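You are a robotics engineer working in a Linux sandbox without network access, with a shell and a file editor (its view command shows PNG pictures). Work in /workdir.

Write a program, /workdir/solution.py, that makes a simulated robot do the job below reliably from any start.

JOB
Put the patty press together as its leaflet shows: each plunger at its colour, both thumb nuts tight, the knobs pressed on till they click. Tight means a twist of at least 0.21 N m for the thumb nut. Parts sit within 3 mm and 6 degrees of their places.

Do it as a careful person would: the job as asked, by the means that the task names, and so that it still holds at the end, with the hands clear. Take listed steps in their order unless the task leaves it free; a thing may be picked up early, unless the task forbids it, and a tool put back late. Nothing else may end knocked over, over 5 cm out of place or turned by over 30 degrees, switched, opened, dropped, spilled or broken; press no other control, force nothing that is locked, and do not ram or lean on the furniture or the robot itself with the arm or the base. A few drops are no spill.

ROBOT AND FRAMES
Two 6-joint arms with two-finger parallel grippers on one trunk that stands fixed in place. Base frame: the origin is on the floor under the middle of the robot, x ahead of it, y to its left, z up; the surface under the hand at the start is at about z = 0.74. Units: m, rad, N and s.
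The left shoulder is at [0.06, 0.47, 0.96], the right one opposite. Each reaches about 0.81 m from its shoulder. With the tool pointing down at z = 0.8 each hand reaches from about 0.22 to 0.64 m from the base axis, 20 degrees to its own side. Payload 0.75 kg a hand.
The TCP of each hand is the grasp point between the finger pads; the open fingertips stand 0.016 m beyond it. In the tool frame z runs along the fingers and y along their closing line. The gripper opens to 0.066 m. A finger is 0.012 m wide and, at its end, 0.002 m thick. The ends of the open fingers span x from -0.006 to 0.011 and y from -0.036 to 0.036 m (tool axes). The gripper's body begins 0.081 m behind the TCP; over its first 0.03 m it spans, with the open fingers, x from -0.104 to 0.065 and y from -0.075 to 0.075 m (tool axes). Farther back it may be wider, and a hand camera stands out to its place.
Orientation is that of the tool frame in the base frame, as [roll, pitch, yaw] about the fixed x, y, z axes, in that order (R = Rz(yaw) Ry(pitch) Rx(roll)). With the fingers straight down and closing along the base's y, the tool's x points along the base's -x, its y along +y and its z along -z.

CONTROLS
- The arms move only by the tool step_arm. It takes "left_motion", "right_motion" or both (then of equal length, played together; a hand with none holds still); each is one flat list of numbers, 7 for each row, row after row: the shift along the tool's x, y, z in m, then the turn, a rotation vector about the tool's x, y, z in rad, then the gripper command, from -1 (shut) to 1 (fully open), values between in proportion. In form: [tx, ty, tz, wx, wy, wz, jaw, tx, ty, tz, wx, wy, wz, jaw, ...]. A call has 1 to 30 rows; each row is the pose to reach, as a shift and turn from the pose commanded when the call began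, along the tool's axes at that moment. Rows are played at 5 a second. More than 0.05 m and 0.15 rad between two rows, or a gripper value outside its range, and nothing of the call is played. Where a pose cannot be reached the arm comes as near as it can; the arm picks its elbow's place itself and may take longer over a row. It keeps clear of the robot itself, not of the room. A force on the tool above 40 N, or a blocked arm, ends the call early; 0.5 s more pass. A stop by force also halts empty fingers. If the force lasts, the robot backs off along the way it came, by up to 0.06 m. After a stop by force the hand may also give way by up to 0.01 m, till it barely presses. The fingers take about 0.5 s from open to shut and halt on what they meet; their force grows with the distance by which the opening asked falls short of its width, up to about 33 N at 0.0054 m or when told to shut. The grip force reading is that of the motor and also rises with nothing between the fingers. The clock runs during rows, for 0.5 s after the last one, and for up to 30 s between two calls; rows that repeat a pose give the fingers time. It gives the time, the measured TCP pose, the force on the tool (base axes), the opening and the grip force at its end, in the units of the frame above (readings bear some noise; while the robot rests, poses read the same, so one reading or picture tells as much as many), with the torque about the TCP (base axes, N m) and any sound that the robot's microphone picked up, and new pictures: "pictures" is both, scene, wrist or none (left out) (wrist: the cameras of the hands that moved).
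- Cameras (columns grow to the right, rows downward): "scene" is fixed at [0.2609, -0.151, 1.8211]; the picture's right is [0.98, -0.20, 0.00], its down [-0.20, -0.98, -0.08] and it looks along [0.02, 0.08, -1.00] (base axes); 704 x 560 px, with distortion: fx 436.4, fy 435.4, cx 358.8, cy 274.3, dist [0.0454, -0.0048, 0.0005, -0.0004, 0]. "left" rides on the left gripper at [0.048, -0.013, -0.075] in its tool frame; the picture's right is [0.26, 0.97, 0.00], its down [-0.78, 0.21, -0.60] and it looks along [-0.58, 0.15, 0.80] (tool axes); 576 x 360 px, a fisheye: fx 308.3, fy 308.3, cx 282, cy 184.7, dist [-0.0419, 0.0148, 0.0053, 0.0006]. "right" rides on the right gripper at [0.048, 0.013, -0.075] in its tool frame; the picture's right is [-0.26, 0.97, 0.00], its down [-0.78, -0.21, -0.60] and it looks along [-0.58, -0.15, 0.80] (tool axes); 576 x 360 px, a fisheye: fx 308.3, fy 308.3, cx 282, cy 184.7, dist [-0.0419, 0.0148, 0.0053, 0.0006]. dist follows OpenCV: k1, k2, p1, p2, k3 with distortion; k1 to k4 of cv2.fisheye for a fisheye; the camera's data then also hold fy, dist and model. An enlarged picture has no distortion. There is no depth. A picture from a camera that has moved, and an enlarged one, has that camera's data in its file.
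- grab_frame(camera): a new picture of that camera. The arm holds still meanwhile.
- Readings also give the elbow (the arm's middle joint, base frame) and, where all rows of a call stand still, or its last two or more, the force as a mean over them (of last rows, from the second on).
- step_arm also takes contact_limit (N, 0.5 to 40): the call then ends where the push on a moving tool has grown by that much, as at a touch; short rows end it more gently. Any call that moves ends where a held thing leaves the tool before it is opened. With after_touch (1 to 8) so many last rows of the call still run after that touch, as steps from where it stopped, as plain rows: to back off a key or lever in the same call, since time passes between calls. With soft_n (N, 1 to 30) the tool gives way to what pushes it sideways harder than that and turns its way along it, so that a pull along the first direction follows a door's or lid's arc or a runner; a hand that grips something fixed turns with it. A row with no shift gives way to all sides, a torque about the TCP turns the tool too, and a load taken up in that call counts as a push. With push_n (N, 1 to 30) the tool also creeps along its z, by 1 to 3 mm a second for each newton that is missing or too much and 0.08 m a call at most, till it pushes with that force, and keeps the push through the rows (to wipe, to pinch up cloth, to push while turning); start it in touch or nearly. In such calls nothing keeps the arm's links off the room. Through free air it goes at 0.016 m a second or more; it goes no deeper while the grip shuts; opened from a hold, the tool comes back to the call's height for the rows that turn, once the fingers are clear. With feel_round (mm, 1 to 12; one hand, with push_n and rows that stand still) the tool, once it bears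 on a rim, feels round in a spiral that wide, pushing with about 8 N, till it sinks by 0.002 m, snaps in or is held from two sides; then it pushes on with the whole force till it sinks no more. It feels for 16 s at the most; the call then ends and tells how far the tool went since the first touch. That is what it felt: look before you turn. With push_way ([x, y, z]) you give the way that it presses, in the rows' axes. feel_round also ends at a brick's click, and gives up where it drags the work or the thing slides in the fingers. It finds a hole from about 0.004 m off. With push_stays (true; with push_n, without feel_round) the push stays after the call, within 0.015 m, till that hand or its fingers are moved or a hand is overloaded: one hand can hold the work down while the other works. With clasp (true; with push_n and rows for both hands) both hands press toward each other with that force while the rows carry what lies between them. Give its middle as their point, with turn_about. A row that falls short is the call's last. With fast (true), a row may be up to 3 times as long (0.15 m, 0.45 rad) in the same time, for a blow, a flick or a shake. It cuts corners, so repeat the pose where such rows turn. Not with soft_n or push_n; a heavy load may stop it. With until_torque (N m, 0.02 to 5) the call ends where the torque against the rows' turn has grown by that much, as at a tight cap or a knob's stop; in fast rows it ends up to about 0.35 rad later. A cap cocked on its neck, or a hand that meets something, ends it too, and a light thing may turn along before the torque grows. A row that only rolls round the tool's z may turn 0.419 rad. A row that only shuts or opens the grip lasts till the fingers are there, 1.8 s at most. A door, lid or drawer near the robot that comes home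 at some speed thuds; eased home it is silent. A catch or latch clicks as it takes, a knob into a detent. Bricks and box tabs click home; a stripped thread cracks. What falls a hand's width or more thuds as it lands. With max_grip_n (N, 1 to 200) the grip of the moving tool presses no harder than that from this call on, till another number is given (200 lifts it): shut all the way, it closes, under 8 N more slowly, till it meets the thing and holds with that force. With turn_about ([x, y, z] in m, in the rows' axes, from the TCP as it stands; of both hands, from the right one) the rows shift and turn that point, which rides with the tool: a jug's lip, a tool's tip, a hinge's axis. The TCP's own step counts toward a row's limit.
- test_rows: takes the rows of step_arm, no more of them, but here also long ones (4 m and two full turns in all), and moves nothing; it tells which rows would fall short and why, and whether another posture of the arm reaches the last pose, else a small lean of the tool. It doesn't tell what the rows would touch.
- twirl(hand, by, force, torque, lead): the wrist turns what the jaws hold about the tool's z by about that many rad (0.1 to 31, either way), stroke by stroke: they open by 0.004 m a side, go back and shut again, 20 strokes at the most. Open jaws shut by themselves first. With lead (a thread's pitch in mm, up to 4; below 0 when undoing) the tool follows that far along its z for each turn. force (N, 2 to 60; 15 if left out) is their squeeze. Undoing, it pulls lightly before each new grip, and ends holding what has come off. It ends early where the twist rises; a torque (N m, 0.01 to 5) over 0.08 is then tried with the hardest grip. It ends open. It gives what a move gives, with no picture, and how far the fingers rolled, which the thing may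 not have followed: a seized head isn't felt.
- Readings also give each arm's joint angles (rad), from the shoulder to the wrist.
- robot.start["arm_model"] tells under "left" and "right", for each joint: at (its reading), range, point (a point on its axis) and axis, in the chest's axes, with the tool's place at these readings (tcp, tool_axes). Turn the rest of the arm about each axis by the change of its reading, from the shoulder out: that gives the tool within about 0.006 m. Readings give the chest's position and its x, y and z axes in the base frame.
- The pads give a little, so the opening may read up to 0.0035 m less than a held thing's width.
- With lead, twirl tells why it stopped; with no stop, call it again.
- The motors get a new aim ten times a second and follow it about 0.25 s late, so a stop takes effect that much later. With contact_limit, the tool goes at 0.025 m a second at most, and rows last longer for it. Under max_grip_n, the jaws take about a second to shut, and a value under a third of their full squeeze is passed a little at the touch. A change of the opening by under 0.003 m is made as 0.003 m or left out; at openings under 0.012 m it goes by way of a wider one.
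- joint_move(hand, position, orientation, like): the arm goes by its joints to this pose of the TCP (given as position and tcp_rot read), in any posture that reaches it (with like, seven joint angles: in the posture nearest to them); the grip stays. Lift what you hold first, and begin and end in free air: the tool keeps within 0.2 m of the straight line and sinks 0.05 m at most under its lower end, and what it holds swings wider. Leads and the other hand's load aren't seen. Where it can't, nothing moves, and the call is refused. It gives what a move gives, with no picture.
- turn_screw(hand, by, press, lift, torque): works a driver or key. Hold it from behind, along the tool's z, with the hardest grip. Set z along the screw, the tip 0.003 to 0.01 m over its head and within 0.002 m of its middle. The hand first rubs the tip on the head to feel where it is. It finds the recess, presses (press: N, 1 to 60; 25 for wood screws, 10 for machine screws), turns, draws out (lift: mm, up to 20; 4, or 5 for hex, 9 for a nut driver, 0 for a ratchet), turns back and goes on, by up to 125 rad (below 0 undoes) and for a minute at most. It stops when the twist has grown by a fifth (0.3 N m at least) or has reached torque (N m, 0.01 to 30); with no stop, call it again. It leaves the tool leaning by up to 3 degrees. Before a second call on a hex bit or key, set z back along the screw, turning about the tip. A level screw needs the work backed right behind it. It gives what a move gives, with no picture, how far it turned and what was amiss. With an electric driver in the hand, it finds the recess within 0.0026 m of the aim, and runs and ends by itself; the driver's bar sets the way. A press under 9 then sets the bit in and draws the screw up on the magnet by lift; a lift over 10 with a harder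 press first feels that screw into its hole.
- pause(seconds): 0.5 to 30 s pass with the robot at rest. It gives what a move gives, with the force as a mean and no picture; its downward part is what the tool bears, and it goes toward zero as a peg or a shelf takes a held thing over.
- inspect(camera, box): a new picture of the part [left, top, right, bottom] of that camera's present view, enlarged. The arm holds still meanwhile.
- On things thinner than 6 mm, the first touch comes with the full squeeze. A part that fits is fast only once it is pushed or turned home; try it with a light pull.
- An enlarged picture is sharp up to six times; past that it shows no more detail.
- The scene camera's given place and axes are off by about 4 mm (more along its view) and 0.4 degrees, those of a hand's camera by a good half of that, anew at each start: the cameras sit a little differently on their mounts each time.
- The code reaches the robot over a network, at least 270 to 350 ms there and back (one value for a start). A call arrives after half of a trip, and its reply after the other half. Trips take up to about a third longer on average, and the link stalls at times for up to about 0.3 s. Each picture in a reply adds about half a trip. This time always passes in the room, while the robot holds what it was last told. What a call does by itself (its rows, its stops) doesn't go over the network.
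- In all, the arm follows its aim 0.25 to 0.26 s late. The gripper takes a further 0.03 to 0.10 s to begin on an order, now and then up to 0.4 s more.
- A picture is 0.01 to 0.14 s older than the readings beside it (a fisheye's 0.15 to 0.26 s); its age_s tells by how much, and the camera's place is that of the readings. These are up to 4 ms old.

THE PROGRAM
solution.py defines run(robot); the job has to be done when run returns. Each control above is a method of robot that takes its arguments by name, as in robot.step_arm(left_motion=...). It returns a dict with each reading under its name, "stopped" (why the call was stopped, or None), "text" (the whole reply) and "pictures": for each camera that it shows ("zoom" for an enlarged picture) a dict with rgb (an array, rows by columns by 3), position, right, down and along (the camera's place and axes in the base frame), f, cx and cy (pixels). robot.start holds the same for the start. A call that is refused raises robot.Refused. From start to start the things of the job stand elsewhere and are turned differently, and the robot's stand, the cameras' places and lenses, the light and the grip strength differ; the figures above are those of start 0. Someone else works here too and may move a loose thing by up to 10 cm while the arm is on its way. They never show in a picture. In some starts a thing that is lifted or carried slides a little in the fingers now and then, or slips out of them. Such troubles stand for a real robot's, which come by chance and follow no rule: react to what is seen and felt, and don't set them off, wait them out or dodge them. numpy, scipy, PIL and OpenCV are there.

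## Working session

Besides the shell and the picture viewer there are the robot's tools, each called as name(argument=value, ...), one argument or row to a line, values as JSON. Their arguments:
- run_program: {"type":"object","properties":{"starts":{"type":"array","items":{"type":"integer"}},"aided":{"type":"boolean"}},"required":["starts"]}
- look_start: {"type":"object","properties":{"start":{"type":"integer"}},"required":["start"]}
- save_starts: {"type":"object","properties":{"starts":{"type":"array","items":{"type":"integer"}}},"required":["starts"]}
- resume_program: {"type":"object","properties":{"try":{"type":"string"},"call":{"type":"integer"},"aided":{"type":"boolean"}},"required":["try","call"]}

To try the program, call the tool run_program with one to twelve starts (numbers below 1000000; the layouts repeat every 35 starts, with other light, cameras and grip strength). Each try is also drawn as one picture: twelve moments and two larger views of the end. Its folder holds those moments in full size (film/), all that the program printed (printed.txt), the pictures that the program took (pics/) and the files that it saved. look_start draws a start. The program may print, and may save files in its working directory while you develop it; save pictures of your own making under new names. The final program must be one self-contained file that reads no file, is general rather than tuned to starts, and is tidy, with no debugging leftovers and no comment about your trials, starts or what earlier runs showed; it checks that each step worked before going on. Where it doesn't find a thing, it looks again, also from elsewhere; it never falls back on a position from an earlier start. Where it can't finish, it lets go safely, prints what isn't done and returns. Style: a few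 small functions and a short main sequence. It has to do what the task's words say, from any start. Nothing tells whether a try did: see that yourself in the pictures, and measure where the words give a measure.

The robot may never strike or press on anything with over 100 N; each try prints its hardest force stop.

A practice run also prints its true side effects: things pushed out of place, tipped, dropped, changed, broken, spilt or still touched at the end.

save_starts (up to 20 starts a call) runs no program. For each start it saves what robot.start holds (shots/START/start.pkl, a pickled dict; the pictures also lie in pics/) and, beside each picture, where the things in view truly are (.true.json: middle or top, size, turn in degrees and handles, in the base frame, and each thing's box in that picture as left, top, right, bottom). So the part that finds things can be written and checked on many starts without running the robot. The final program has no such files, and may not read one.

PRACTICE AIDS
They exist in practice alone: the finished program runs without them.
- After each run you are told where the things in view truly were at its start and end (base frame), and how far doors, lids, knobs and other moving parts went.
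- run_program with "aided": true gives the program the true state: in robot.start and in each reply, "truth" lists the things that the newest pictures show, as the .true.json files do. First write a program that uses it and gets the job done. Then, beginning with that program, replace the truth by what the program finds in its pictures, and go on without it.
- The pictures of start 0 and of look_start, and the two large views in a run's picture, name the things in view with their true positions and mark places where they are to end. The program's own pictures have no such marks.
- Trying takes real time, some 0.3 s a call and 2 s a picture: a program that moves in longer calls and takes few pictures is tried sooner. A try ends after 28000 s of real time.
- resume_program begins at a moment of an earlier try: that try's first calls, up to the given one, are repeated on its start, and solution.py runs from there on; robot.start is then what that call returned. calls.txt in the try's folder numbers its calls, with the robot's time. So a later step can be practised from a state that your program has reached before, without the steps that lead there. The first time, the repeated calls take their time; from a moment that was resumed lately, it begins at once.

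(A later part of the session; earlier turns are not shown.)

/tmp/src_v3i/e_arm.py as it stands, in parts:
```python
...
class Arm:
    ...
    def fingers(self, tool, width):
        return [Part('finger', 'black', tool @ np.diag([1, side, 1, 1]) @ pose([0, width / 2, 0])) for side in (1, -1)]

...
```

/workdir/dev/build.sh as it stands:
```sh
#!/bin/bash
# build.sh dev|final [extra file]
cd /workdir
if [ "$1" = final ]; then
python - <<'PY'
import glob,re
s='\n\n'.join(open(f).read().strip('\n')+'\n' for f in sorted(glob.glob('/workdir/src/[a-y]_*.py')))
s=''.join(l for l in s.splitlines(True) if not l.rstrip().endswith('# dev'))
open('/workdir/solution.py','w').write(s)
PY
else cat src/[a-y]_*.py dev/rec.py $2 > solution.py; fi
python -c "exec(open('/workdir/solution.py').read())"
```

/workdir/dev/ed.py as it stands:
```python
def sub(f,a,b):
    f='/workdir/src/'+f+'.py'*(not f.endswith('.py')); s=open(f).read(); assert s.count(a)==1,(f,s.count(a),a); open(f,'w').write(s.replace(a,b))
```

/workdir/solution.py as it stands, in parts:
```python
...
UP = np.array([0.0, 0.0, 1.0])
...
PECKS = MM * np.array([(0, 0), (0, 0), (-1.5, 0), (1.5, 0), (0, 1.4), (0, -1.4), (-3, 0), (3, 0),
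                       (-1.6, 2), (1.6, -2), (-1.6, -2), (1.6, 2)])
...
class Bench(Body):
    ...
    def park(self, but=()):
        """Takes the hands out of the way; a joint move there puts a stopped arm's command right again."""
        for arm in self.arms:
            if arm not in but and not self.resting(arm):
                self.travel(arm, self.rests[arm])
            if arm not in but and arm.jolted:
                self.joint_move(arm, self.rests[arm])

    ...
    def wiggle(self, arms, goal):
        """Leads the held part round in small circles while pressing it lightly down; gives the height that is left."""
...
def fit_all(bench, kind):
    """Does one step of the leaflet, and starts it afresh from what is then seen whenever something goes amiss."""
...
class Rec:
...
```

```bash
cd /workdir/dev; python sm.py '024*' '026*' '035*' '040*' '041*' '042*' '044*' | sed -e 's/T[0-9]*:[-0-9.]* //g' -e 's/\[q[0-9.]*@[0-9]*\]//g' | cut -c1-200 | grep -o "^0[0-9]*_start[0-9]*\|[a-z*]*([0-9]*@[0-9]*)\|!.*" | tr '\n' ' ' | sed 's/ \(0[0-9][0-9]_\)/\n\1/g' | sed 's/stopped in row [0-9]* ([a-z ]*): the held thing left the tool; the commanded pose is now the measured one/SLIP/g'; grep -c wiggle ../runs/04[0-4]*/log.txt | tr '\n' ' '
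```

```text
024_start0 !28 the fingers met something beside the disc di(3@79) ba(3@364) kn(5@882)
024_start10 !365 SLIP
024_start12 di(2@20) !787 the yellow knob is not where it was
024_start13 ba(3@316) !736 the fingers met something beside the green knob !779 the fingers met something beside the green knob
024_start2
024_start5 ba(3@362) kn(7@830)
024_start6 !20 the disc is not where it was
024_start7 di(2@49) di(2@71) pl(3@263)
026_start35 di(2@19)
026_start36 di(2@37) !729 the yellow knob is not where it was
026_start37 di(12@76) !193 the ring is not where it was pl(3@312)
026_start38 di(2@19) di(2@54) kn(2@834)
026_start39 di(3@94) di(2@126) !451 the bar is not where it was !476 SLIP ba(2@501)
026_start40 !555 the nut is not where it was !576 SLIP
035_start20 ba(2@292) kn(3@864)
035_start21 di(2@19) di(2@61) !839 the red knob is not where it was
035_start22 di(2@19) di(2@40) di(2@60)
035_start23 pl(2@190) !378 SLIP ba(2@404) !452 the nut is not where it was
035_start24
040_start192 di(2@38) !127 the ring is not where it was
040_start229 kn(3@655)
040_start44 !305 SLIP !809 the yellow knob is not where it was
041_start147 di(2@40) !132 no way was found to bring a ring to its place !145 no way was found to bring a ring to its place !154 no way was found to bring a ring to its place !163 no way was found to bring a ring to its place !172 no way was found to bring a ring to its place !181 no way was found to bring a ring to its place !190 no way was found to bring a ring to its place
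041_start151 di(2@19) !66 the disc is not where it was pl(2@246) ba(4@372) kn(3@969)
041_start187
041_start198
041_start199 di(2@51) di(2@68) !134 SLIP pl(2@247) ba(4@378) !752 SLIP
041_start212 di(15@75) ba(2@464) nu(3@670)
041_start223 di(2@54) nu(4@577)
041_start253 di(2@50) !139 the left hand met something !175 the ring is not where it was pl(3@284) ba(3@423)
041_start81 di(2@53) sp(2@301)
041_start85 di(2@19) pl(3@234)
042_start147 di(2@42) di(2@66) ba(4@339) kn(3@858)
042_start177
042_start179 di(2@95) ba(2@446)
042_start186
042_start217 !23 the disc is not where it was di(2@53) sp(2@310) ba(5@384)
044_start199 ba(2@317)
044_start212 !208 the disc does not go on !235 SLIP di(2@249) di(2@266) !355 SLIP !412 SLIP
044_start229 di(2@56) !285 SLIP
044_start81 di(2@19) di(2@42) ba(2@342) ../runs/040_start192/log.txt:3 ../runs/040_start229/log.txt:4 ../runs/040_start44/log.txt:1 ../runs/041_start147/log.txt:1 ../runs/041_start151/log.txt:9 ../runs/041_start187/log.txt:4 ../runs/041_start198/log.txt:5 ../runs/041_start199/log.txt:7 ../runs/041_start212/log.txt:12 ../runs/041_start223/log.txt:5 ../runs/041_start253/log.txt:4 ../runs/041_start81/log.txt:4 ../runs/041_start85/log.txt:4 ../runs/042_start147/log.txt:7 ../runs/042_start177/log.txt:5 ../runs/042_start179/log.txt:4 ../runs/042_start186/log.txt:2 ../runs/042_start217/log.txt:9 ../runs/043_start186/log.txt:0 ../runs/044_start199/log.txt:3 ../runs/044_start212/log.txt:16 ../runs/044_start229/log.txt:4 ../runs/044_start81/log.txt:7 
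```

```bash
cd /workdir/dev; cat e17.py | head -40; python - <<'EOF'
from ed import sub
sub('h_bench','''    def wiggle(self, arms, goal):
        """Leads the held part round in small circles while pressing it lightly down; gives the height that is left."""''','''    def wiggle(self, arms, goal, force):
        """Leads the held part round in small circles while pressing it down; gives the height that is left."""''')
sub('h_bench','[-4 * UP] * len(rows))','[-force * UP] * len(rows))')
sub('h_bench','        for along, across in PECKS:','        for attempt, (along, across) in enumerate(PECKS):')
sub('h_bench','self.wiggle(arms, aim)))','self.wiggle(arms, aim, 8 if attempt % 2 else 4)))')
EOF
cat > e18.py <<'EOF'

def run(robot):
    robot = Rec(robot)
    bench = Bench(robot)
    fit_all(bench, 'disc')
    bench.park()
EOF
cd /workdir; dev/build.sh dev dev/e18.py
```

```text
def nut_yaw(nut):
    t=[t for t in _REC[0].truth if 'nut' in t['name']]; t=min(t,key=lambda t:norm(np.array(t['centre'])-nut.place)) if t else {}
    return f"{t.get('centre')} {t.get('yaw')}"
def run(robot):
    robot=Rec(robot); b=Bench(robot)
    for kind in list(SEATS)[:-1]: fit_all(b,kind)
    for nut in [p for p in b.parts if p.kind=='nut']:
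        try:
            seat = pose([*nut.place[:2], TABLE + SEATS['nut'][0] * MM], nut.frame[:3, :3])
            hold, strokes = stance_at(b, nut, Strokes, seat, 9 * MM)
            arm, grip = hold.arm, inv(hold.tool) @ seat
            b.approach(nut, [hold._replace(tool=nut.frame@inv(grip))]); log('ABUSE start',nut_yaw(nut))
            for k in range(8):
                start=nut.frame@inv(grip); b.heard=''; b.pinch([arm],nut); g=robot.last[arm.side+'_grasp_force']
                b.play([arm],line_paths([arm],[screwed(start,nut.frame,35*DEG)],.01,.025 if k<4 else .01),look=True)
                log('ABUSE',k,g,gap(screwed(start,nut.frame,35*DEG),arm.tool)[:3]*1e3,nut_yaw(nut),b.heard)
                b.set_jaws([arm],arm.jaws.opening); b.play([arm], line_paths([arm], [start], 10 * MM, 0.12)); b.align([arm],[start],1.2*MM)
            b.let_go([arm],nut); b.park()
        except Missed as e:
            log('ABUSE missed',e); b.clear_hands(); b.park()
```

run_program(
  starts=[212,37,72,107],
  aided=true,
)

```text
start 212: the program ran to its end; ended at 450 s after 147 calls; force stops 0; side effects: none; picture: runs/045_start212/film.png
truly, at the start (base frame, m): ejector disc middle [0.358, 0.266, 0.747], turned 160.0 degrees; mould ring middle [0.516, 0.114, 0.761], turned 179.0 degrees; red plunger middle [0.506, -0.273, 0.792], turned 80.0 degrees; ejector disc middle [0.5, 0.246, 0.747], turned -122.0 degrees; mould ring middle [0.373, 0.152, 0.761], turned 83.0 degrees; yellow plunger middle [0.418, -0.278, 0.792], turned -86.0 degrees; ejector disc middle [0.616, 0.15, 0.747], turned 164.0 degrees; mould ring middle [0.632, 0.02, 0.761], turned -157.0 degrees; green plunger middle [0.632, -0.233, 0.792], turned 4.0 degrees; bridge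 bar middle [0.431, -0.053, 0.746], turned -90.0 degrees; spacer tube middle [0.376, 0.027, 0.767], turned 85.0 degrees; spacer tube middle [0.627, -0.131, 0.767], turned -159.0 degrees; red plunger knob middle [0.348, -0.379, 0.753], turned 33.0 degrees; yellow plunger knob middle [0.431, -0.364, 0.753], turned 18.0 degrees; green plunger knob middle [0.571, -0.37, 0.753], turned 167.0 degrees; thumb nut middle [0.364, -0.053, 0.747], turned 51.0 degrees
truly, at the end (base frame, m): ejector disc middle [0.52, -0.074, 0.761], turned 106.0 degrees; mould ring middle [0.516, 0.114, 0.761], turned 179.0 degrees; red plunger middle [0.506, -0.273, 0.792], turned 80.0 degrees; ejector disc middle [0.52, -0.141, 0.761], turned -169.0 degrees; mould ring middle [0.373, 0.152, 0.761], turned 83.0 degrees; yellow plunger middle [0.418, -0.278, 0.792], turned -86.0 degrees; ejector disc middle [0.52, -0.009, 0.761], turned 157.0 degrees; mould ring middle [0.632, 0.02, 0.761], turned -157.0 degrees; green plunger middle [0.632, -0.233, 0.792], turned 4.0 degrees; bridge bar middle [0.431, -0.053, 0.746], turned -90.0 degrees; spacer tube middle [0.376, 0.027, 0.767], turned 85.0 degrees; spacer tube middle [0.627, -0.131, 0.767], turned -159.0 degrees; red plunger knob middle [0.348, -0.379, 0.753], turned 33.0 degrees; yellow plunger knob middle [0.431, -0.364, 0.753], turned 18.0 degrees; green plunger knob middle [0.571, -0.37, 0.753], turned 167.0 degrees; thumb nut middle [0.364, -0.053, 0.747], turned 51.0 degrees
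Looking again: the disc is not where it was.

start 37: the program ran to its end; ended at 470 s after 168 calls; force stops 0; side effects: none; picture: runs/045_start37/film.png
truly, at the start (base frame, m): ejector disc middle [0.358, 0.265, 0.747], turned 160.0 degrees; mould ring middle [0.516, 0.114, 0.761], turned 179.0 degrees; red plunger middle [0.506, -0.273, 0.792], turned 80.0 degrees; ejector disc middle [0.5, 0.246, 0.747], turned -122.0 degrees; mould ring middle [0.373, 0.152, 0.761], turned 83.0 degrees; yellow plunger middle [0.417, -0.278, 0.792], turned -86.0 degrees; ejector disc middle [0.616, 0.15, 0.747], turned 164.0 degrees; mould ring middle [0.632, 0.02, 0.761], turned -157.0 degrees; green plunger middle [0.632, -0.233, 0.792], turned 4.0 degrees; bridge bar middle [0.431, -0.053, 0.746], turned -90.0 degrees; spacer tube middle [0.376, 0.027, 0.767], turned 85.0 degrees; spacer tube middle [0.627, -0.132, 0.767], turned -159.0 degrees; red plunger knob middle [0.348, -0.379, 0.753], turned 32.0 degrees; yellow plunger knob middle [0.431, -0.364, 0.753], turned 18.0 degrees; green plunger knob middle [0.571, -0.37, 0.753], turned 167.0 degrees; thumb nut middle [0.364, -0.053, 0.747], turned 51.0 degrees
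truly, at the end (base frame, m): ejector disc middle [0.52, -0.074, 0.761], turned 107.0 degrees; mould ring middle [0.516, 0.114, 0.761], turned 179.0 degrees; red plunger middle [0.506, -0.273, 0.792], turned 80.0 degrees; ejector disc middle [0.52, -0.142, 0.761], turned -172.0 degrees; mould ring middle [0.335, 0.209, 0.761], turned 83.0 degrees; yellow plunger middle [0.417, -0.278, 0.792], turned -86.0 degrees; ejector disc middle [0.52, -0.009, 0.761], turned 156.0 degrees; mould ring middle [0.632, 0.02, 0.761], turned -157.0 degrees; green plunger middle [0.632, -0.233, 0.792], turned 4.0 degrees; bridge bar middle [0.431, -0.053, 0.746], turned -90.0 degrees; spacer tube middle [0.376, 0.027, 0.767], turned 85.0 degrees; spacer tube middle [0.627, -0.132, 0.767], turned -159.0 degrees; red plunger knob middle [0.348, -0.379, 0.753], turned 32.0 degrees; yellow plunger knob middle [0.431, -0.364, 0.753], turned 18.0 degrees; green plunger knob middle [0.571, -0.37, 0.753], turned 167.0 degrees; thumb nut middle [0.364, -0.053, 0.747], turned 51.0 degrees

start 72: the program ran to its end; ended at 397 s after 140 calls; force stops 0; side effects: none; picture: runs/045_start72/film.png
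truly, at the start (base frame, m): ejector disc middle [0.358, 0.265, 0.747], turned 160.0 degrees; mould ring middle [0.516, 0.114, 0.761], turned 179.0 degrees; red plunger middle [0.506, -0.273, 0.792], turned 80.0 degrees; ejector disc middle [0.5, 0.246, 0.747], turned -122.0 degrees; mould ring middle [0.373, 0.152, 0.761], turned 83.0 degrees; yellow plunger middle [0.417, -0.278, 0.792], turned -86.0 degrees; ejector disc middle [0.616, 0.15, 0.747], turned 164.0 degrees; mould ring middle [0.632, 0.02, 0.761], turned -157.0 degrees; green plunger middle [0.632, -0.233, 0.792], turned 4.0 degrees; bridge bar middle [0.431, -0.053, 0.746], turned -90.0 degrees; spacer tube middle [0.376, 0.027, 0.767], turned 85.0 degrees; spacer tube middle [0.627, -0.132, 0.767], turned -159.0 degrees; red plunger knob middle [0.348, -0.379, 0.753], turned 32.0 degrees; yellow plunger knob middle [0.431, -0.364, 0.753], turned 18.0 degrees; green plunger knob middle [0.571, -0.37, 0.753], turned 167.0 degrees; thumb nut middle [0.364, -0.053, 0.747], turned 51.0 degrees
truly, at the end (base frame, m): ejector disc middle [0.52, -0.075, 0.761], turned 117.0 degrees; mould ring middle [0.516, 0.114, 0.761], turned 179.0 degrees; red plunger middle [0.506, -0.273, 0.792], turned 80.0 degrees; ejector disc middle [0.52, -0.009, 0.761], turned -23.0 degrees; mould ring middle [0.373, 0.152, 0.761], turned 83.0 degrees; yellow plunger middle [0.417, -0.278, 0.792], turned -86.0 degrees; ejector disc middle [0.519, -0.141, 0.761], turned 119.0 degrees; mould ring middle [0.632, 0.02, 0.761], turned -157.0 degrees; green plunger middle [0.632, -0.233, 0.792], turned 4.0 degrees; bridge bar middle [0.431, -0.053, 0.746], turned -90.0 degrees; spacer tube middle [0.376, 0.027, 0.767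], turned 85.0 degrees; spacer tube middle [0.627, -0.132, 0.767], turned -159.0 degrees; red plunger knob middle [0.348, -0.379, 0.753], turned 32.0 degrees; yellow plunger knob middle [0.431, -0.364, 0.753], turned 18.0 degrees; green plunger knob middle [0.571, -0.37, 0.753], turned 167.0 degrees; thumb nut middle [0.364, -0.053, 0.747], turned 51.0 degrees

start 107: the program ran to its end; ended at 429 s after 141 calls; force stops 0; side effects: none; picture: runs/045_start107/film.png
truly, at the start (base frame, m): ejector disc middle [0.358, 0.266, 0.747], turned 160.0 degrees; mould ring middle [0.516, 0.114, 0.761], turned 179.0 degrees; red plunger middle [0.506, -0.273, 0.792], turned 80.0 degrees; ejector disc middle [0.5, 0.246, 0.747], turned -122.0 degrees; mould ring middle [0.373, 0.152, 0.761], turned 83.0 degrees; yellow plunger middle [0.418, -0.278, 0.792], turned -86.0 degrees; ejector disc middle [0.616, 0.15, 0.747], turned 164.0 degrees; mould ring middle [0.632, 0.02, 0.761], turned -157.0 degrees; green plunger middle [0.632, -0.233, 0.792], turned 4.0 degrees; bridge bar middle [0.431, -0.053, 0.746], turned -90.0 degrees; spacer tube middle [0.376, 0.027, 0.767], turned 85.0 degrees; spacer tube middle [0.627, -0.131, 0.767], turned -159.0 degrees; red plunger knob middle [0.348, -0.379, 0.753], turned 33.0 degrees; yellow plunger knob middle [0.431, -0.364, 0.753], turned 18.0 degrees; green plunger knob middle [0.571, -0.37, 0.753], turned 167.0 degrees; thumb nut middle [0.364, -0.053, 0.747], turned 51.0 degrees
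truly, at the end (base frame, m): ejector disc middle [0.52, -0.075, 0.761], turned 175.0 degrees; mould ring middle [0.516, 0.114, 0.761], turned 179.0 degrees; red plunger middle [0.506, -0.273, 0.792], turned 80.0 degrees; ejector disc middle [0.52, -0.141, 0.761], turned 155.0 degrees; mould ring middle [0.373, 0.152, 0.761], turned 83.0 degrees; yellow plunger middle [0.418, -0.278, 0.792], turned -86.0 degrees; ejector disc middle [0.52, -0.009, 0.761], turned -112.0 degrees; mould ring middle [0.632, 0.02, 0.761], turned -157.0 degrees; green plunger middle [0.632, -0.233, 0.792], turned 4.0 degrees; bridge bar middle [0.431, -0.053, 0.746], turned -90.0 degrees; spacer tube middle [0.376, 0.027, 0.767], turned 85.0 degrees; spacer tube middle [0.627, -0.131, 0.767], turned -159.0 degrees; red plunger knob middle [0.348, -0.379, 0.753], turned 33.0 degrees; yellow plunger knob middle [0.431, -0.364, 0.753], turned 18.0 degrees; green plunger knob middle [0.571, -0.37, 0.753], turned 167.0 degrees; thumb nut middle [0.364, -0.053, 0.747], turned 51.0 degrees
```

```bash
cd /workdir; for s in 212 37 72 107; do echo == $s; grep "lower\|wiggle\|MISSED\|placed\|plan" runs/045_start$s/log.txt | awk '/plan/{p=($0!~/relay/)} p' | cut -c1-110; done
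```

```text
== 212
89 plan disc 5.26 [[left 24.00 24.00 [0.83 -2.13] [0.67 -2.40]]] 
103 lower 5.00 [[0.23 -0.93 8.33]]
104 lower -1.50 [[0.64 -0.24 2.91]]
106 placed disc [0.00 0.00 2.91] 1.00 true [0.52, -0.009, 0.761] tilt 0 yaw 157.0
106 plan disc 0.44 [[right 12.00 12.00 [0.86 -0.84] [0.86 -0.64]]] 
123 lower 5.00 [[0.95 0.68 6.93]]
124 lower -1.50 [[0.94 0.45 5.02]]
125 wiggle 5.02 [[-0.19 -0.59 0.29]]
126 lower -1.50 [[1.05 0.22 0.32]]
128 placed disc [0.00 0.00 0.32] 0.95 true [0.52, -0.074, 0.761] tilt 0 yaw 106.0
128 plan disc 0.00 [[right 0.00 0.00 [1.66 2.41] [0.90 2.42]]] 
142 lower 5.00 [[0.05 0.15 5.06]]
143 lower -1.50 [[0.27 0.10 0.88]]
145 placed disc [0.00 0.00 0.88] 1.00 true [0.52, -0.141, 0.761] tilt 0 yaw -169.0
== 37
78 plan disc 5.44 [[left 24.00 24.00 [0.83 -2.15] [0.65 -2.40]]] 
96 lower 5.00 [[1.15 -1.44 8.07]]
97 lower -1.50 [[3.04 -1.89 8.22]]
98 wiggle 8.22 [[0.45 0.29 3.98]]
99 lower -1.50 [[1.17 -1.05 4.24]]
104 lower -1.50 [[2.45 -0.92 7.72]]
105 wiggle 7.72 [[1.29 -0.11 7.51]]
106 lower 4.51 [[2.22 -1.00 7.82]]
107 lower -1.50 [[2.38 -1.31 8.05]]
111 lower 5.05 [[1.44 -1.03 11.47]]
112 wiggle 11.47 [[-0.54 -0.06 9.75]]
113 lower 6.75 [[2.10 -2.80 14.23]]
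121 lower 11.23 [[-0.49 1.66 9.74]]
122 lower 7.23 [[0.62 1.15 3.42]]
123 lower -1.50 [[0.77 1.23 3.25]]
125 placed disc [0.33 -1.46 3.25] 1.00 true [0.52, -0.009, 0.761] tilt 0 yaw 156.0
125 plan disc 0.82 [[right 16.00 16.00 [0.83 -1.10] [0.92 -0.91]]] 
142 lower 5.00 [[-0.04 0.04 9.44]]
143 wiggle 9.44 [[0.06 -0.31 5.21]]
144 lower 2.21 [[1.11 0.38 4.46]]
145 lower -1.50 [[1.14 0.67 1.46]]
147 placed disc [0.00 0.00 1.46] 0.93 true [0.52, -0.074, 0.761] tilt 0 yaw 107.0
147 plan disc 0.00 [[right 0.00 0.00 [1.68 2.38] [0.89 2.39]]] 
163 lower 5.00 [[0.78 0.20 6.13]]
164 lower -1.50 [[-0.11 -0.18 -0.47]]
166 placed disc [0.00 0.00 -0.47] 0.99 true [0.52, -0.142, 0.761] tilt 0 yaw -172.0
== 72
82 plan disc 5.16 [[left 24.00 24.00 [0.93 -0.38] [0.72 -2.40]]] 
98 lower 5.00 [[0.06 0.68 1.55]]
99 lower -1.50 [[0.21 0.52 -0.48]]
101 placed disc [0.00 0.00 -0.48] 1.00 true [0.52, -0.009, 0.761] tilt 0 yaw -23.0
101 plan disc 0.63 [[right 16.00 16.00 [0.87 -0.93] [0.91 -0.92]]] 
119 lower 5.00 [[0.10 -1.06 4.90]]
120 lower -1.50 [[1.03 -0.27 -0.39]]
122 placed disc [0.00 0.00 -0.39] 0.92 true [0.52, -0.075, 0.761] tilt 0 yaw 117.0
122 plan disc 0.00 [[right 0.00 0.00 [1.64 2.37] [0.91 2.38]]] 
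135 lower 5.00 [[0.70 0.28 6.53]]
136 lower -1.50 [[0.87 0.02 0.22]]
138 placed disc [0.00 0.00 0.22] 0.99 true [0.519, -0.141, 0.761] tilt 0 yaw 119.0
== 107
79 plan disc 8.04 [[left 44.00 44.00 [0.96 1.60] [0.70 -1.42]]] 
96 lower 5.00 [[0.47 -0.24 7.57]]
97 lower -1.50 [[1.02 -0.51 5.20]]
98 wiggle 5.20 [[-0.51 1.35 0.26]]
99 lower -1.50 [[0.33 0.03 -0.12]]
101 placed disc [0.00 0.00 -0.12] 0.99 true [0.52, -0.009, 0.761] tilt 0 yaw -112.0
101 plan disc 0.61 [[right 12.00 12.00 [0.90 0.96] [0.90 -0.25]]] 
120 lower 5.00 [[-0.07 -0.38 4.20]]
121 lower -1.50 [[0.40 -0.09 0.32]]
123 placed disc [0.00 0.00 0.32] 0.99 true [0.52, -0.075, 0.761] tilt 0 yaw 175.0
123 plan disc 0.00 [[right 0.00 0.00 [1.64 2.39] [0.91 2.40]]] 
136 lower 5.00 [[1.58 0.23 6.25]]
137 lower -1.50 [[0.53 0.61 1.14]]
139 placed disc [0.00 0.00 1.14] 1.00 true [0.52, -0.141, 0.761] tilt 0 yaw 155.0
```

```bash
cd /workdir/dev; cp /tmp/src_v3i/h_bench.py ../src/h_bench.py; diff -r /tmp/src_v3i ../src && python - <<'EOF'
from ed import sub
sub('h_bench','''        """Leads the held part round in small circles while pressing it lightly down; gives the height that is left."""
''','''        """Leads the held part round in small circles while pressing it lightly down; gives the height that is left.

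        A disc bears near its middle, so it can take a firmer push without cocking in the fingers.
        """
        push = -UP * (8 if arms[0].held.kind == 'disc' else 4)
''')
sub('h_bench','[-4 * UP] * len(rows))','[push] * len(rows))')
EOF
cd /workdir; dev/build.sh dev dev/e18.py
```

```text
(no output)
```

run_program(
  starts=[212,37,247,142,39],
  aided=true,
)

```text
start 212: the program crashed; ended at 663 s after 255 calls; force stops 0; side effects: none; picture: runs/046_start212/film.png
truly, at the start (base frame, m): ejector disc middle [0.358, 0.266, 0.747], turned 160.0 degrees; mould ring middle [0.516, 0.114, 0.761], turned 179.0 degrees; red plunger middle [0.506, -0.273, 0.792], turned 80.0 degrees; ejector disc middle [0.5, 0.246, 0.747], turned -122.0 degrees; mould ring middle [0.373, 0.152, 0.761], turned 83.0 degrees; yellow plunger middle [0.418, -0.278, 0.792], turned -86.0 degrees; ejector disc middle [0.616, 0.15, 0.747], turned 164.0 degrees; mould ring middle [0.632, 0.02, 0.761], turned -157.0 degrees; green plunger middle [0.632, -0.233, 0.792], turned 4.0 degrees; bridge bar middle [0.431, -0.053, 0.746], turned -90.0 degrees; spacer tube middle [0.376, 0.027, 0.767], turned 85.0 degrees; spacer tube middle [0.627, -0.131, 0.767], turned -159.0 degrees; red plunger knob middle [0.348, -0.379, 0.753], turned 33.0 degrees; yellow plunger knob middle [0.431, -0.364, 0.753], turned 18.0 degrees; green plunger knob middle [0.571, -0.37, 0.753], turned 167.0 degrees; thumb nut middle [0.364, -0.053, 0.747], turned 51.0 degrees
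truly, at the end (base frame, m): ejector disc middle [0.326, 0.074, 0.747], turned 147.0 degrees; mould ring middle [0.516, 0.114, 0.761], turned 179.0 degrees; red plunger middle [0.506, -0.273, 0.792], turned 80.0 degrees; ejector disc middle [0.325, -0.108, 0.747], turned -160.0 degrees; mould ring middle [0.373, 0.152, 0.761], turned 83.0 degrees; yellow plunger middle [0.418, -0.278, 0.792], turned -86.0 degrees; ejector disc middle [0.503, 0.01, 0.766], turned 149.0 degrees; mould ring middle [0.632, 0.02, 0.761], turned -157.0 degrees; green plunger middle [0.632, -0.233, 0.792], turned 4.0 degrees; bridge bar middle [0.431, -0.053, 0.746], turned -90.0 degrees; spacer tube middle [0.376, 0.027, 0.767], turned 85.0 degrees; spacer tube middle [0.627, -0.131, 0.767], turned -159.0 degrees; red plunger knob middle [0.348, -0.379, 0.753], turned 33.0 degrees; yellow plunger knob middle [0.431, -0.364, 0.753], turned 18.0 degrees; green plunger knob middle [0.571, -0.37, 0.753], turned 167.0 degrees; thumb nut middle [0.364, -0.053, 0.747], turned 51.0 degrees
Looking again: the disc is not where it was put.
Looking again: the disc is not where it was.
Looking again: the disc is not where it was.
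Looking again: the disc is not where it was.
Looking again: the disc is not where it was.
Looking again: the fingers missed the disc.
Looking again: the disc is not where it was.
Traceback (most recent call last):
  File "solution.py", line 1802, in run
    fit_all(bench, 'disc')
    ~~~~~~~^^^^^^^^^^^^^^^
  File "solution.py", line 1726, in fit_all
    raise Failed(f'not every {kind} could be fitted')
<run_path>.Failed: not every disc could be fitted

start 37: the program ran to its end; ended at 433 s after 150 calls; force stops 0; side effects: none; picture: runs/046_start37/film.png
truly, at the start (base frame, m): ejector disc middle [0.358, 0.265, 0.747], turned 160.0 degrees; mould ring middle [0.516, 0.114, 0.761], turned 179.0 degrees; red plunger middle [0.506, -0.273, 0.792], turned 80.0 degrees; ejector disc middle [0.5, 0.246, 0.747], turned -122.0 degrees; mould ring middle [0.373, 0.152, 0.761], turned 83.0 degrees; yellow plunger middle [0.417, -0.278, 0.792], turned -86.0 degrees; ejector disc middle [0.616, 0.15, 0.747], turned 164.0 degrees; mould ring middle [0.632, 0.02, 0.761], turned -157.0 degrees; green plunger middle [0.632, -0.233, 0.792], turned 4.0 degrees; bridge bar middle [0.431, -0.053, 0.746], turned -90.0 degrees; spacer tube middle [0.376, 0.027, 0.767], turned 85.0 degrees; spacer tube middle [0.627, -0.132, 0.767], turned -159.0 degrees; red plunger knob middle [0.348, -0.379, 0.753], turned 32.0 degrees; yellow plunger knob middle [0.431, -0.364, 0.753], turned 18.0 degrees; green plunger knob middle [0.571, -0.37, 0.753], turned 167.0 degrees; thumb nut middle [0.364, -0.053, 0.747], turned 51.0 degrees
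truly, at the end (base frame, m): ejector disc middle [0.52, -0.141, 0.761], turned 141.0 degrees; mould ring middle [0.516, 0.114, 0.761], turned 179.0 degrees; red plunger middle [0.506, -0.273, 0.792], turned 80.0 degrees; ejector disc middle [0.521, -0.075, 0.761], turned -174.0 degrees; mould ring middle [0.373, 0.152, 0.761], turned 83.0 degrees; yellow plunger middle [0.417, -0.278, 0.792], turned -86.0 degrees; ejector disc middle [0.52, -0.009, 0.761], turned 157.0 degrees; mould ring middle [0.632, 0.02, 0.761], turned -157.0 degrees; green plunger middle [0.632, -0.233, 0.792], turned 4.0 degrees; bridge bar middle [0.431, -0.053, 0.746], turned -90.0 degrees; spacer tube middle [0.376, 0.027, 0.767], turned 85.0 degrees; spacer tube middle [0.627, -0.132, 0.767], turned -159.0 degrees; red plunger knob middle [0.348, -0.379, 0.753], turned 32.0 degrees; yellow plunger knob middle [0.431, -0.364, 0.753], turned 18.0 degrees; green plunger knob middle [0.571, -0.37, 0.753], turned 167.0 degrees; thumb nut middle [0.364, -0.053, 0.747], turned 51.0 degrees
Looking again: the disc is not where it was.

start 247: the program ran to its end; ended at 396 s after 134 calls; force stops 0; side effects: none; picture: runs/046_start247/film.png
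truly, at the start (base frame, m): ejector disc middle [0.358, 0.265, 0.747], turned 160.0 degrees; mould ring middle [0.516, 0.114, 0.761], turned 179.0 degrees; red plunger middle [0.506, -0.273, 0.792], turned 80.0 degrees; ejector disc middle [0.5, 0.246, 0.747], turned -122.0 degrees; mould ring middle [0.373, 0.152, 0.761], turned 83.0 degrees; yellow plunger middle [0.417, -0.278, 0.792], turned -86.0 degrees; ejector disc middle [0.616, 0.15, 0.747], turned 164.0 degrees; mould ring middle [0.632, 0.02, 0.761], turned -157.0 degrees; green plunger middle [0.632, -0.233, 0.792], turned 4.0 degrees; bridge bar middle [0.431, -0.053, 0.746], turned -90.0 degrees; spacer tube middle [0.376, 0.027, 0.767], turned 85.0 degrees; spacer tube middle [0.627, -0.132, 0.767], turned -159.0 degrees; red plunger knob middle [0.348, -0.379, 0.753], turned 32.0 degrees; yellow plunger knob middle [0.431, -0.364, 0.753], turned 18.0 degrees; green plunger knob middle [0.571, -0.37, 0.753], turned 167.0 degrees; thumb nut middle [0.364, -0.053, 0.747], turned 51.0 degrees
truly, at the end (base frame, m): ejector disc middle [0.52, -0.075, 0.761], turned 116.0 degrees; mould ring middle [0.516, 0.114, 0.761], turned 179.0 degrees; red plunger middle [0.506, -0.273, 0.792], turned 80.0 degrees; ejector disc middle [0.52, -0.141, 0.761], turned 178.0 degrees; mould ring middle [0.373, 0.152, 0.761], turned 83.0 degrees; yellow plunger middle [0.417, -0.278, 0.792], turned -86.0 degrees; ejector disc middle [0.52, -0.009, 0.761], turned -112.0 degrees; mould ring middle [0.632, 0.02, 0.761], turned -157.0 degrees; green plunger middle [0.632, -0.233, 0.792], turned 4.0 degrees; bridge bar middle [0.431, -0.053, 0.746], turned -90.0 degrees; spacer tube middle [0.376, 0.027, 0.767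], turned 85.0 degrees; spacer tube middle [0.627, -0.132, 0.767], turned -159.0 degrees; red plunger knob middle [0.348, -0.379, 0.753], turned 32.0 degrees; yellow plunger knob middle [0.431, -0.364, 0.753], turned 18.0 degrees; green plunger knob middle [0.571, -0.37, 0.753], turned 167.0 degrees; thumb nut middle [0.364, -0.053, 0.747], turned 51.0 degrees

start 142: the program ran to its end; ended at 635 s after 231 calls; force stops 0; side effects: none; picture: runs/046_start142/film.png
truly, at the start (base frame, m): ejector disc middle [0.358, 0.265, 0.747], turned 160.0 degrees; mould ring middle [0.516, 0.114, 0.761], turned 179.0 degrees; red plunger middle [0.506, -0.273, 0.792], turned 80.0 degrees; ejector disc middle [0.5, 0.246, 0.747], turned -122.0 degrees; mould ring middle [0.373, 0.152, 0.761], turned 83.0 degrees; yellow plunger middle [0.417, -0.278, 0.792], turned -86.0 degrees; ejector disc middle [0.616, 0.15, 0.747], turned 164.0 degrees; mould ring middle [0.632, 0.02, 0.761], turned -157.0 degrees; green plunger middle [0.632, -0.233, 0.792], turned 4.0 degrees; bridge bar middle [0.431, -0.053, 0.746], turned -90.0 degrees; spacer tube middle [0.376, 0.027, 0.767], turned 85.0 degrees; spacer tube middle [0.627, -0.132, 0.767], turned -159.0 degrees; red plunger knob middle [0.348, -0.379, 0.753], turned 32.0 degrees; yellow plunger knob middle [0.431, -0.364, 0.753], turned 18.0 degrees; green plunger knob middle [0.571, -0.37, 0.753], turned 167.0 degrees; thumb nut middle [0.364, -0.053, 0.747], turned 51.0 degrees
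truly, at the end (base frame, m): ejector disc middle [0.52, -0.075, 0.761], turned 164.0 degrees; mould ring middle [0.516, 0.114, 0.761], turned 179.0 degrees; red plunger middle [0.506, -0.273, 0.792], turned 80.0 degrees; ejector disc middle [0.52, -0.009, 0.761], turned -34.0 degrees; mould ring middle [0.373, 0.152, 0.761], turned 83.0 degrees; yellow plunger middle [0.417, -0.278, 0.792], turned -86.0 degrees; ejector disc middle [0.52, -0.141, 0.761], turned 104.0 degrees; mould ring middle [0.632, 0.02, 0.761], turned -157.0 degrees; green plunger middle [0.632, -0.233, 0.792], turned 4.0 degrees; bridge bar middle [0.431, -0.053, 0.746], turned -90.0 degrees; spacer tube middle [0.376, 0.027, 0.767], turned 85.0 degrees; spacer tube middle [0.627, -0.132, 0.767], turned -159.0 degrees; red plunger knob middle [0.348, -0.379, 0.753], turned 32.0 degrees; yellow plunger knob middle [0.431, -0.364, 0.753], turned 18.0 degrees; green plunger knob middle [0.571, -0.37, 0.753], turned 167.0 degrees; thumb nut middle [0.364, -0.053, 0.747], turned 51.0 degrees
Looking again: the disc is not where it was put.
Looking again: the disc is not where it was.

start 39: the program ran to its end; ended at 424 s after 142 calls; force stops 0; side effects: none; picture: runs/046_start39/film.png
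truly, at the start (base frame, m): ejector disc middle [0.378, 0.149, 0.747], turned 172.0 degrees; mould ring middle [0.493, 0.219, 0.761], turned 88.0 degrees; red plunger middle [0.444, -0.238, 0.792], turned 104.0 degrees; ejector disc middle [0.445, 0.32, 0.747], turned 30.0 degrees; mould ring middle [0.621, 0.228, 0.761], turned 74.0 degrees; yellow plunger middle [0.371, -0.181, 0.792], turned 82.0 degrees; ejector disc middle [0.634, 0.324, 0.747], turned 125.0 degrees; mould ring middle [0.702, 0.117, 0.761], turned 19.0 degrees; green plunger middle [0.643, -0.217, 0.792], turned -7.0 degrees; bridge bar middle [0.474, -0.006, 0.746], turned -85.0 degrees; spacer tube middle [0.396, -0.058, 0.767], turned -155.0 degrees; spacer tube middle [0.605, 0.155, 0.767], turned 49.0 degrees; red plunger knob middle [0.534, -0.364, 0.753], turned -171.0 degrees; yellow plunger knob middle [0.569, -0.263, 0.753], turned 12.0 degrees; green plunger knob middle [0.671, -0.364, 0.753], turned 74.0 degrees; thumb nut middle [0.397, 0.018, 0.747], turned -101.0 degrees
truly, at the end (base frame, m): ejector disc middle [0.571, -0.091, 0.761], turned 162.0 degrees; mould ring middle [0.493, 0.219, 0.761], turned 88.0 degrees; red plunger middle [0.444, -0.238, 0.792], turned 104.0 degrees; ejector disc middle [0.57, 0.041, 0.761], turned 2.0 degrees; mould ring middle [0.621, 0.228, 0.761], turned 74.0 degrees; yellow plunger middle [0.371, -0.181, 0.792], turned 82.0 degrees; ejector disc middle [0.57, -0.025, 0.761], turned 45.0 degrees; mould ring middle [0.702, 0.117, 0.761], turned 19.0 degrees; green plunger middle [0.643, -0.217, 0.792], turned -7.0 degrees; bridge bar middle [0.474, -0.006, 0.746], turned -85.0 degrees; spacer tube middle [0.396, -0.058, 0.767],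 turned -155.0 degrees; spacer tube middle [0.605, 0.155, 0.767], turned 49.0 degrees; red plunger knob middle [0.534, -0.364, 0.753], turned -171.0 degrees; yellow plunger knob middle [0.569, -0.263, 0.753], turned 12.0 degrees; green plunger knob middle [0.671, -0.364, 0.753], turned 74.0 degrees; thumb nut middle [0.397, 0.018, 0.747], turned -101.0 degrees
```

```bash
cd /workdir; for s in 212 142; do echo == $s; grep "lower\|wiggle\|MISSED\|placed\|plan\|survey\|refit\|search\|closed\|grip" runs/046_start$s/log.txt | awk '/plan/{if($0!~/relay/)p=1} p' | cut -c1-170 | head -70; done
```

```text
== 212
72 plan disc 5.58 [[left 24.00 24.00 [0.92 -2.33] [0.64 -2.40]]] 
74 refit disc 1.00 [-0.03 0.01 0.00 0.00 0.00 0.00] 90
75 refit disc 1.00 [-0.01 0.01 0.00 0.00 0.00 0.00] 99
79 closed [45.50]
81 grip disc 0.83 [120] [-0.25 -0.50 0.10 -0.30 -0.07 0.06]
82 grip disc 0.83 [120] [-0.13 -0.22 -0.15 -0.21 -0.04 0.06]
87 lower 5.00 [[0.47 0.67 6.42]]
88 lower -1.50 [[2.07 -1.15 6.87]]
89 wiggle 6.87 [[-0.24 1.04 5.85]]
90 lower 2.85 [[-0.47 0.31 6.13]]
91 lower -1.50 [[0.47 -0.92 6.60]]
92 grip disc 0.84 [120] [-0.17 0.41 0.03 1.66 0.38 0.06]
93 grip disc 0.84 [120] [0.03 0.18 0.14 0.59 0.17 0.07]
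97 lower 3.60 [[0.31 0.31 7.76]]
98 wiggle 7.76 [[1.13 2.02 6.97]]
99 lower 3.97 [[1.44 1.83 7.16]]
100 lower -1.50 [[2.89 0.92 7.94]]
101 grip disc 0.84 [120] [0.47 -0.46 0.09 -2.20 -0.50 0.05]
102 grip disc 0.82 [120] [-0.19 -0.15 0.04 -0.90 -0.24 0.04]
108 lower 4.94 [[0.91 -0.34 6.37]]
109 lower -1.50 [[2.26 -2.05 6.53]]
110 wiggle 6.53 [[-0.18 0.75 6.67]]
111 lower 3.67 [[0.44 -0.22 5.81]]
112 lower -1.50 [[2.01 -1.23 6.34]]
113 grip disc 0.84 [120] [0.17 -0.36 0.09 -2.23 -0.51 0.03]
114 grip disc 0.84 [120] [-0.03 -0.52 -0.46 -1.00 -0.25 0.01]
117 lower 3.34 [[-6.82 7.08 9.05]]
118 wiggle 9.05 [[-7.81 9.98 8.57]]
119 lower 5.57 [[-5.78 6.94 8.91]]
120 lower 1.57 [[-4.67 5.29 8.15]]
121 grip disc 0.84 [120] [0.13 0.38 0.56 -0.62 -0.17 0.05]
122 grip disc 0.83 [120] [-0.14 -0.38 -0.41 -0.09 -0.04 0.06]
127 lower 5.15 [[-5.93 6.51 8.38]]
128 lower -1.50 [[-4.08 4.51 8.33]]
129 wiggle 8.33 [[-8.27 9.72 8.18]]
130 lower 5.18 [[-6.29 7.77 8.45]]
131 lower -1.50 [[-3.67 5.22 8.36]]
132 grip disc 0.84 [120] [-0.27 -0.01 0.06 -0.77 -0.25 0.02]
133 grip disc 0.82 [120] [0.15 -0.29 0.27 -0.18 -0.05 0.02]
139 lower 5.36 [[-10.61 11.19 8.66]]
140 lower -1.50 [[-8.46 8.96 8.78]]
141 wiggle 8.78 [[-11.94 14.87 5.18]]
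142 lower 2.18 [[-8.02 11.65 6.21]]
143 grip disc 0.72 [118] [0.40 -1.70 -1.48 -3.07 -0.61 -0.04]
144 grip disc 0.73 [118] [0.25 -0.41 -0.23 -0.05 0.03 -0.02]
150 lower 3.21 [[-11.93 15.39 3.41]]
151 lower -1.50 [[-10.41 13.45 4.65]]
152 wiggle 4.65 [[-13.01 16.37 2.78]]
153 lower -1.50 [[-11.55 13.31 3.25]]
155 refit disc 0.03 [-0.20 -0.06 0.01 0.00 -0.01 -0.00] 78
155 placed disc [-0.67 2.92 3.25] 0.03 true [0.507, 0.007, 0.766] tilt 12 yaw 149.0
155 MISSED the disc is not where it was put 
168 survey kept 16
168 survey 17 [0.52 -0.09 0.74] [[disc 18.39 [506.26 -4.29 761.01]]]
168 plan disc 4.32 [[right 49.42 44.00 [0.81 -1.25] [1.18 -1.42]]] 
170 refit disc 0.19 [0.28 3.20 0.55 -1.18 -0.50 0.00] 67
170 MISSED the disc is not where it was 
183 survey kept 17
183 survey 17 [0.52 -0.09 0.74] [[disc 18.62 [506.23 -4.29 761.06]]]
183 plan disc 5.36 [[right 49.47 44.00 [0.80 -1.24] [1.18 -1.42]]] 
185 refit disc 0.12 [0.98 3.14 0.66 -1.50 -0.81 0.00] 66
185 MISSED the disc is not where it was 
198 survey kept 17
198 survey 17 [0.52 -0.09 0.74] [[disc 18.59 [506.22 -4.28 761.11]]]
198 plan disc 6.33 [[right 49.57 44.00 [0.81 -1.24] [1.18 -1.42]]] 
200 refit disc 0.14 [0.33 4.01 0.82 -1.43 -0.81 0.00] 67
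200 MISSED the disc is not where it was 
213 survey kept 17
213 survey 17 [0.52 -0.09 0.74] [[disc 18.67 [506.20 -4.26 761.14]]]
213 plan disc 7.29 [[right 49.81 44.00 [0.81 -1.25] [1.18 -1.42]]] 
== 142
76 plan disc 5.34 [[left 24.00 24.00 [0.92 -0.41] [0.70 -2.43]]] 
78 refit disc 1.00 [-0.01 0.01 0.00 0.00 0.00 0.00] 92
79 refit disc 0.99 [-0.00 0.01 0.00 0.00 0.00 0.00] 104
83 closed [45.60]
86 grip disc 0.86 [116] [-1.85 -2.20 0.18 -0.71 -0.17 0.05]
87 grip disc 0.87 [115] [-0.06 0.00 0.24 0.02 -0.04 0.09]
90 lower 5.00 [[1.66 -1.14 7.89]]
91 lower -1.50 [[1.80 -0.37 5.73]]
92 wiggle 5.73 [[0.91 0.19 3.62]]
93 lower -1.50 [[1.02 0.19 3.83]]
94 grip disc 0.87 [115] [0.11 -0.13 -0.31 0.12 0.00 0.10]
95 grip disc 0.87 [115] [-0.08 0.29 0.10 -0.03 -0.02 0.09]
98 lower -1.50 [[1.37 -0.25 4.02]]
99 wiggle 4.02 [[1.25 -0.05 3.76]]
100 lower -1.50 [[1.23 -0.28 3.86]]
101 grip disc 0.87 [116] [0.17 0.20 -0.14 -0.01 -0.03 0.11]
102 grip disc 0.88 [115] [-0.35 0.05 0.33 -0.03 -0.02 0.10]
105 lower -1.50 [[1.09 -1.02 5.06]]
106 wiggle 5.06 [[0.69 -0.77 3.67]]
107 lower -1.50 [[0.85 -1.69 4.05]]
108 grip disc 0.88 [114] [0.25 -0.09 -0.80 -1.58 -0.44 0.13]
109 grip disc 0.88 [113] [-0.09 -0.13 -0.05 -0.41 -0.11 0.07]
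115 lower -1.50 [[-1.69 2.81 6.63]]
116 wiggle 6.63 [[-3.09 5.02 7.89]]
117 lower 4.89 [[-4.35 4.96 8.29]]
118 lower -1.50 [[-0.85 2.38 5.54]]
119 grip disc 0.89 [112] [-0.21 -0.30 0.02 -0.75 -0.20 0.03]
120 grip disc 0.88 [113] [0.27 0.16 0.17 0.00 0.01 0.04]
126 lower 2.54 [[-0.93 2.83 8.10]]
127 wiggle 8.10 [[-3.59 5.40 8.09]]
128 lower 5.09 [[-2.39 3.31 8.38]]
129 lower -1.50 [[1.12 0.42 6.02]]
130 grip disc 0.86 [115] [0.19 0.08 0.29 -1.01 -0.32 0.05]
131 grip disc 0.86 [115] [-0.01 -0.26 -0.06 -0.37 -0.13 0.06]
137 lower 3.02 [[-6.74 8.16 7.82]]
138 wiggle 7.82 [[-8.70 11.05 7.61]]
139 lower 4.61 [[-6.94 8.30 7.30]]
140 lower -1.50 [[-5.40 7.09 7.33]]
141 grip disc 0.87 [114] [0.04 -0.43 0.37 -3.22 -0.93 0.04]
142 grip disc 0.86 [114] [-0.02 0.11 0.05 -0.38 -0.14 0.07]
148 lower 4.33 [[-13.74 19.44 6.30]]
149 lower -1.50 [[-14.03 20.35 2.40]]
151 refit disc 0.01 [-0.06 -0.14 -0.00 0.01 -0.00 -0.00] 84
151 placed disc [-0.73 2.91 2.40] 0.01 true [0.502, 0.015, 0.761] tilt 0 yaw -23.0
151 MISSED the disc is not where it was put 
164 survey kept 16
164 survey 17 [0.52 -0.06 0.74] [[disc 13.96 [501.09 27.81 760.98]]]
164 plan disc 3.22 [[right 39.57 40.00 [0.85 -1.00] [1.20 -1.05]]] 
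166 refit disc 0.30 [0.74 -2.99 -1.17 -0.25 1.88 -0.00] 78
166 MISSED the disc is not where it was 
179 survey kept 17
179 survey 17 [0.52 -0.06 0.74] [[disc 11.96 [501.26 27.80 760.88]]]
179 plan disc 3.45 [[right 35.66 36.00 [0.82 2.20] [1.15 2.26]]] 
181 refit disc 0.63 [2.71 -1.17 -3.28 -1.52 -2.19 0.00] 83
182 refit disc 0.82 [0.22 0.94 -2.33 2.22 -3.79 -0.00] 103
187 closed [45.40]
189 grip disc 0.86 [110] [0.13 -0.17 -1.02 0.01 -0.38 0.01]
190 grip disc 0.85 [110] [0.11 0.12 -0.02 0.19 -0.41 0.03]
195 lower 5.00 [[0.03 -0.05 4.19]]
196 lower -1.50 [[0.56 0.47 1.81]]
198 refit disc 0.97 [0.25 -0.02 0.01 0.05 -0.03 -0.00] 96
198 placed disc [0.00 0.00 1.81] 0.97 true [0.52, -0.009, 0.761] tilt 0 yaw -34.0
198 plan disc 0.89 [[right 16.00 16.00 [0.91 1.01] [1.02 -0.06]]] 
200 refit disc 0.99 [-0.10 -0.06 0.00 0.00 0.00 0.00] 85
201 refit disc 0.98 [-0.04 -0.05 0.00 0.00 0.00 0.00] 98
205 closed [45.80]
207 grip disc 0.82 [115] [0.32 -0.43 -0.03 0.17 -0.13 -0.01]
208 grip disc 0.84 [114] [-0.19 0.19 0.06 -0.05 0.22 -0.04]
210 lower 5.00 [[-0.45 -0.31 4.81]]
211 lower -1.50 [[-0.51 0.14 -0.40]]
```

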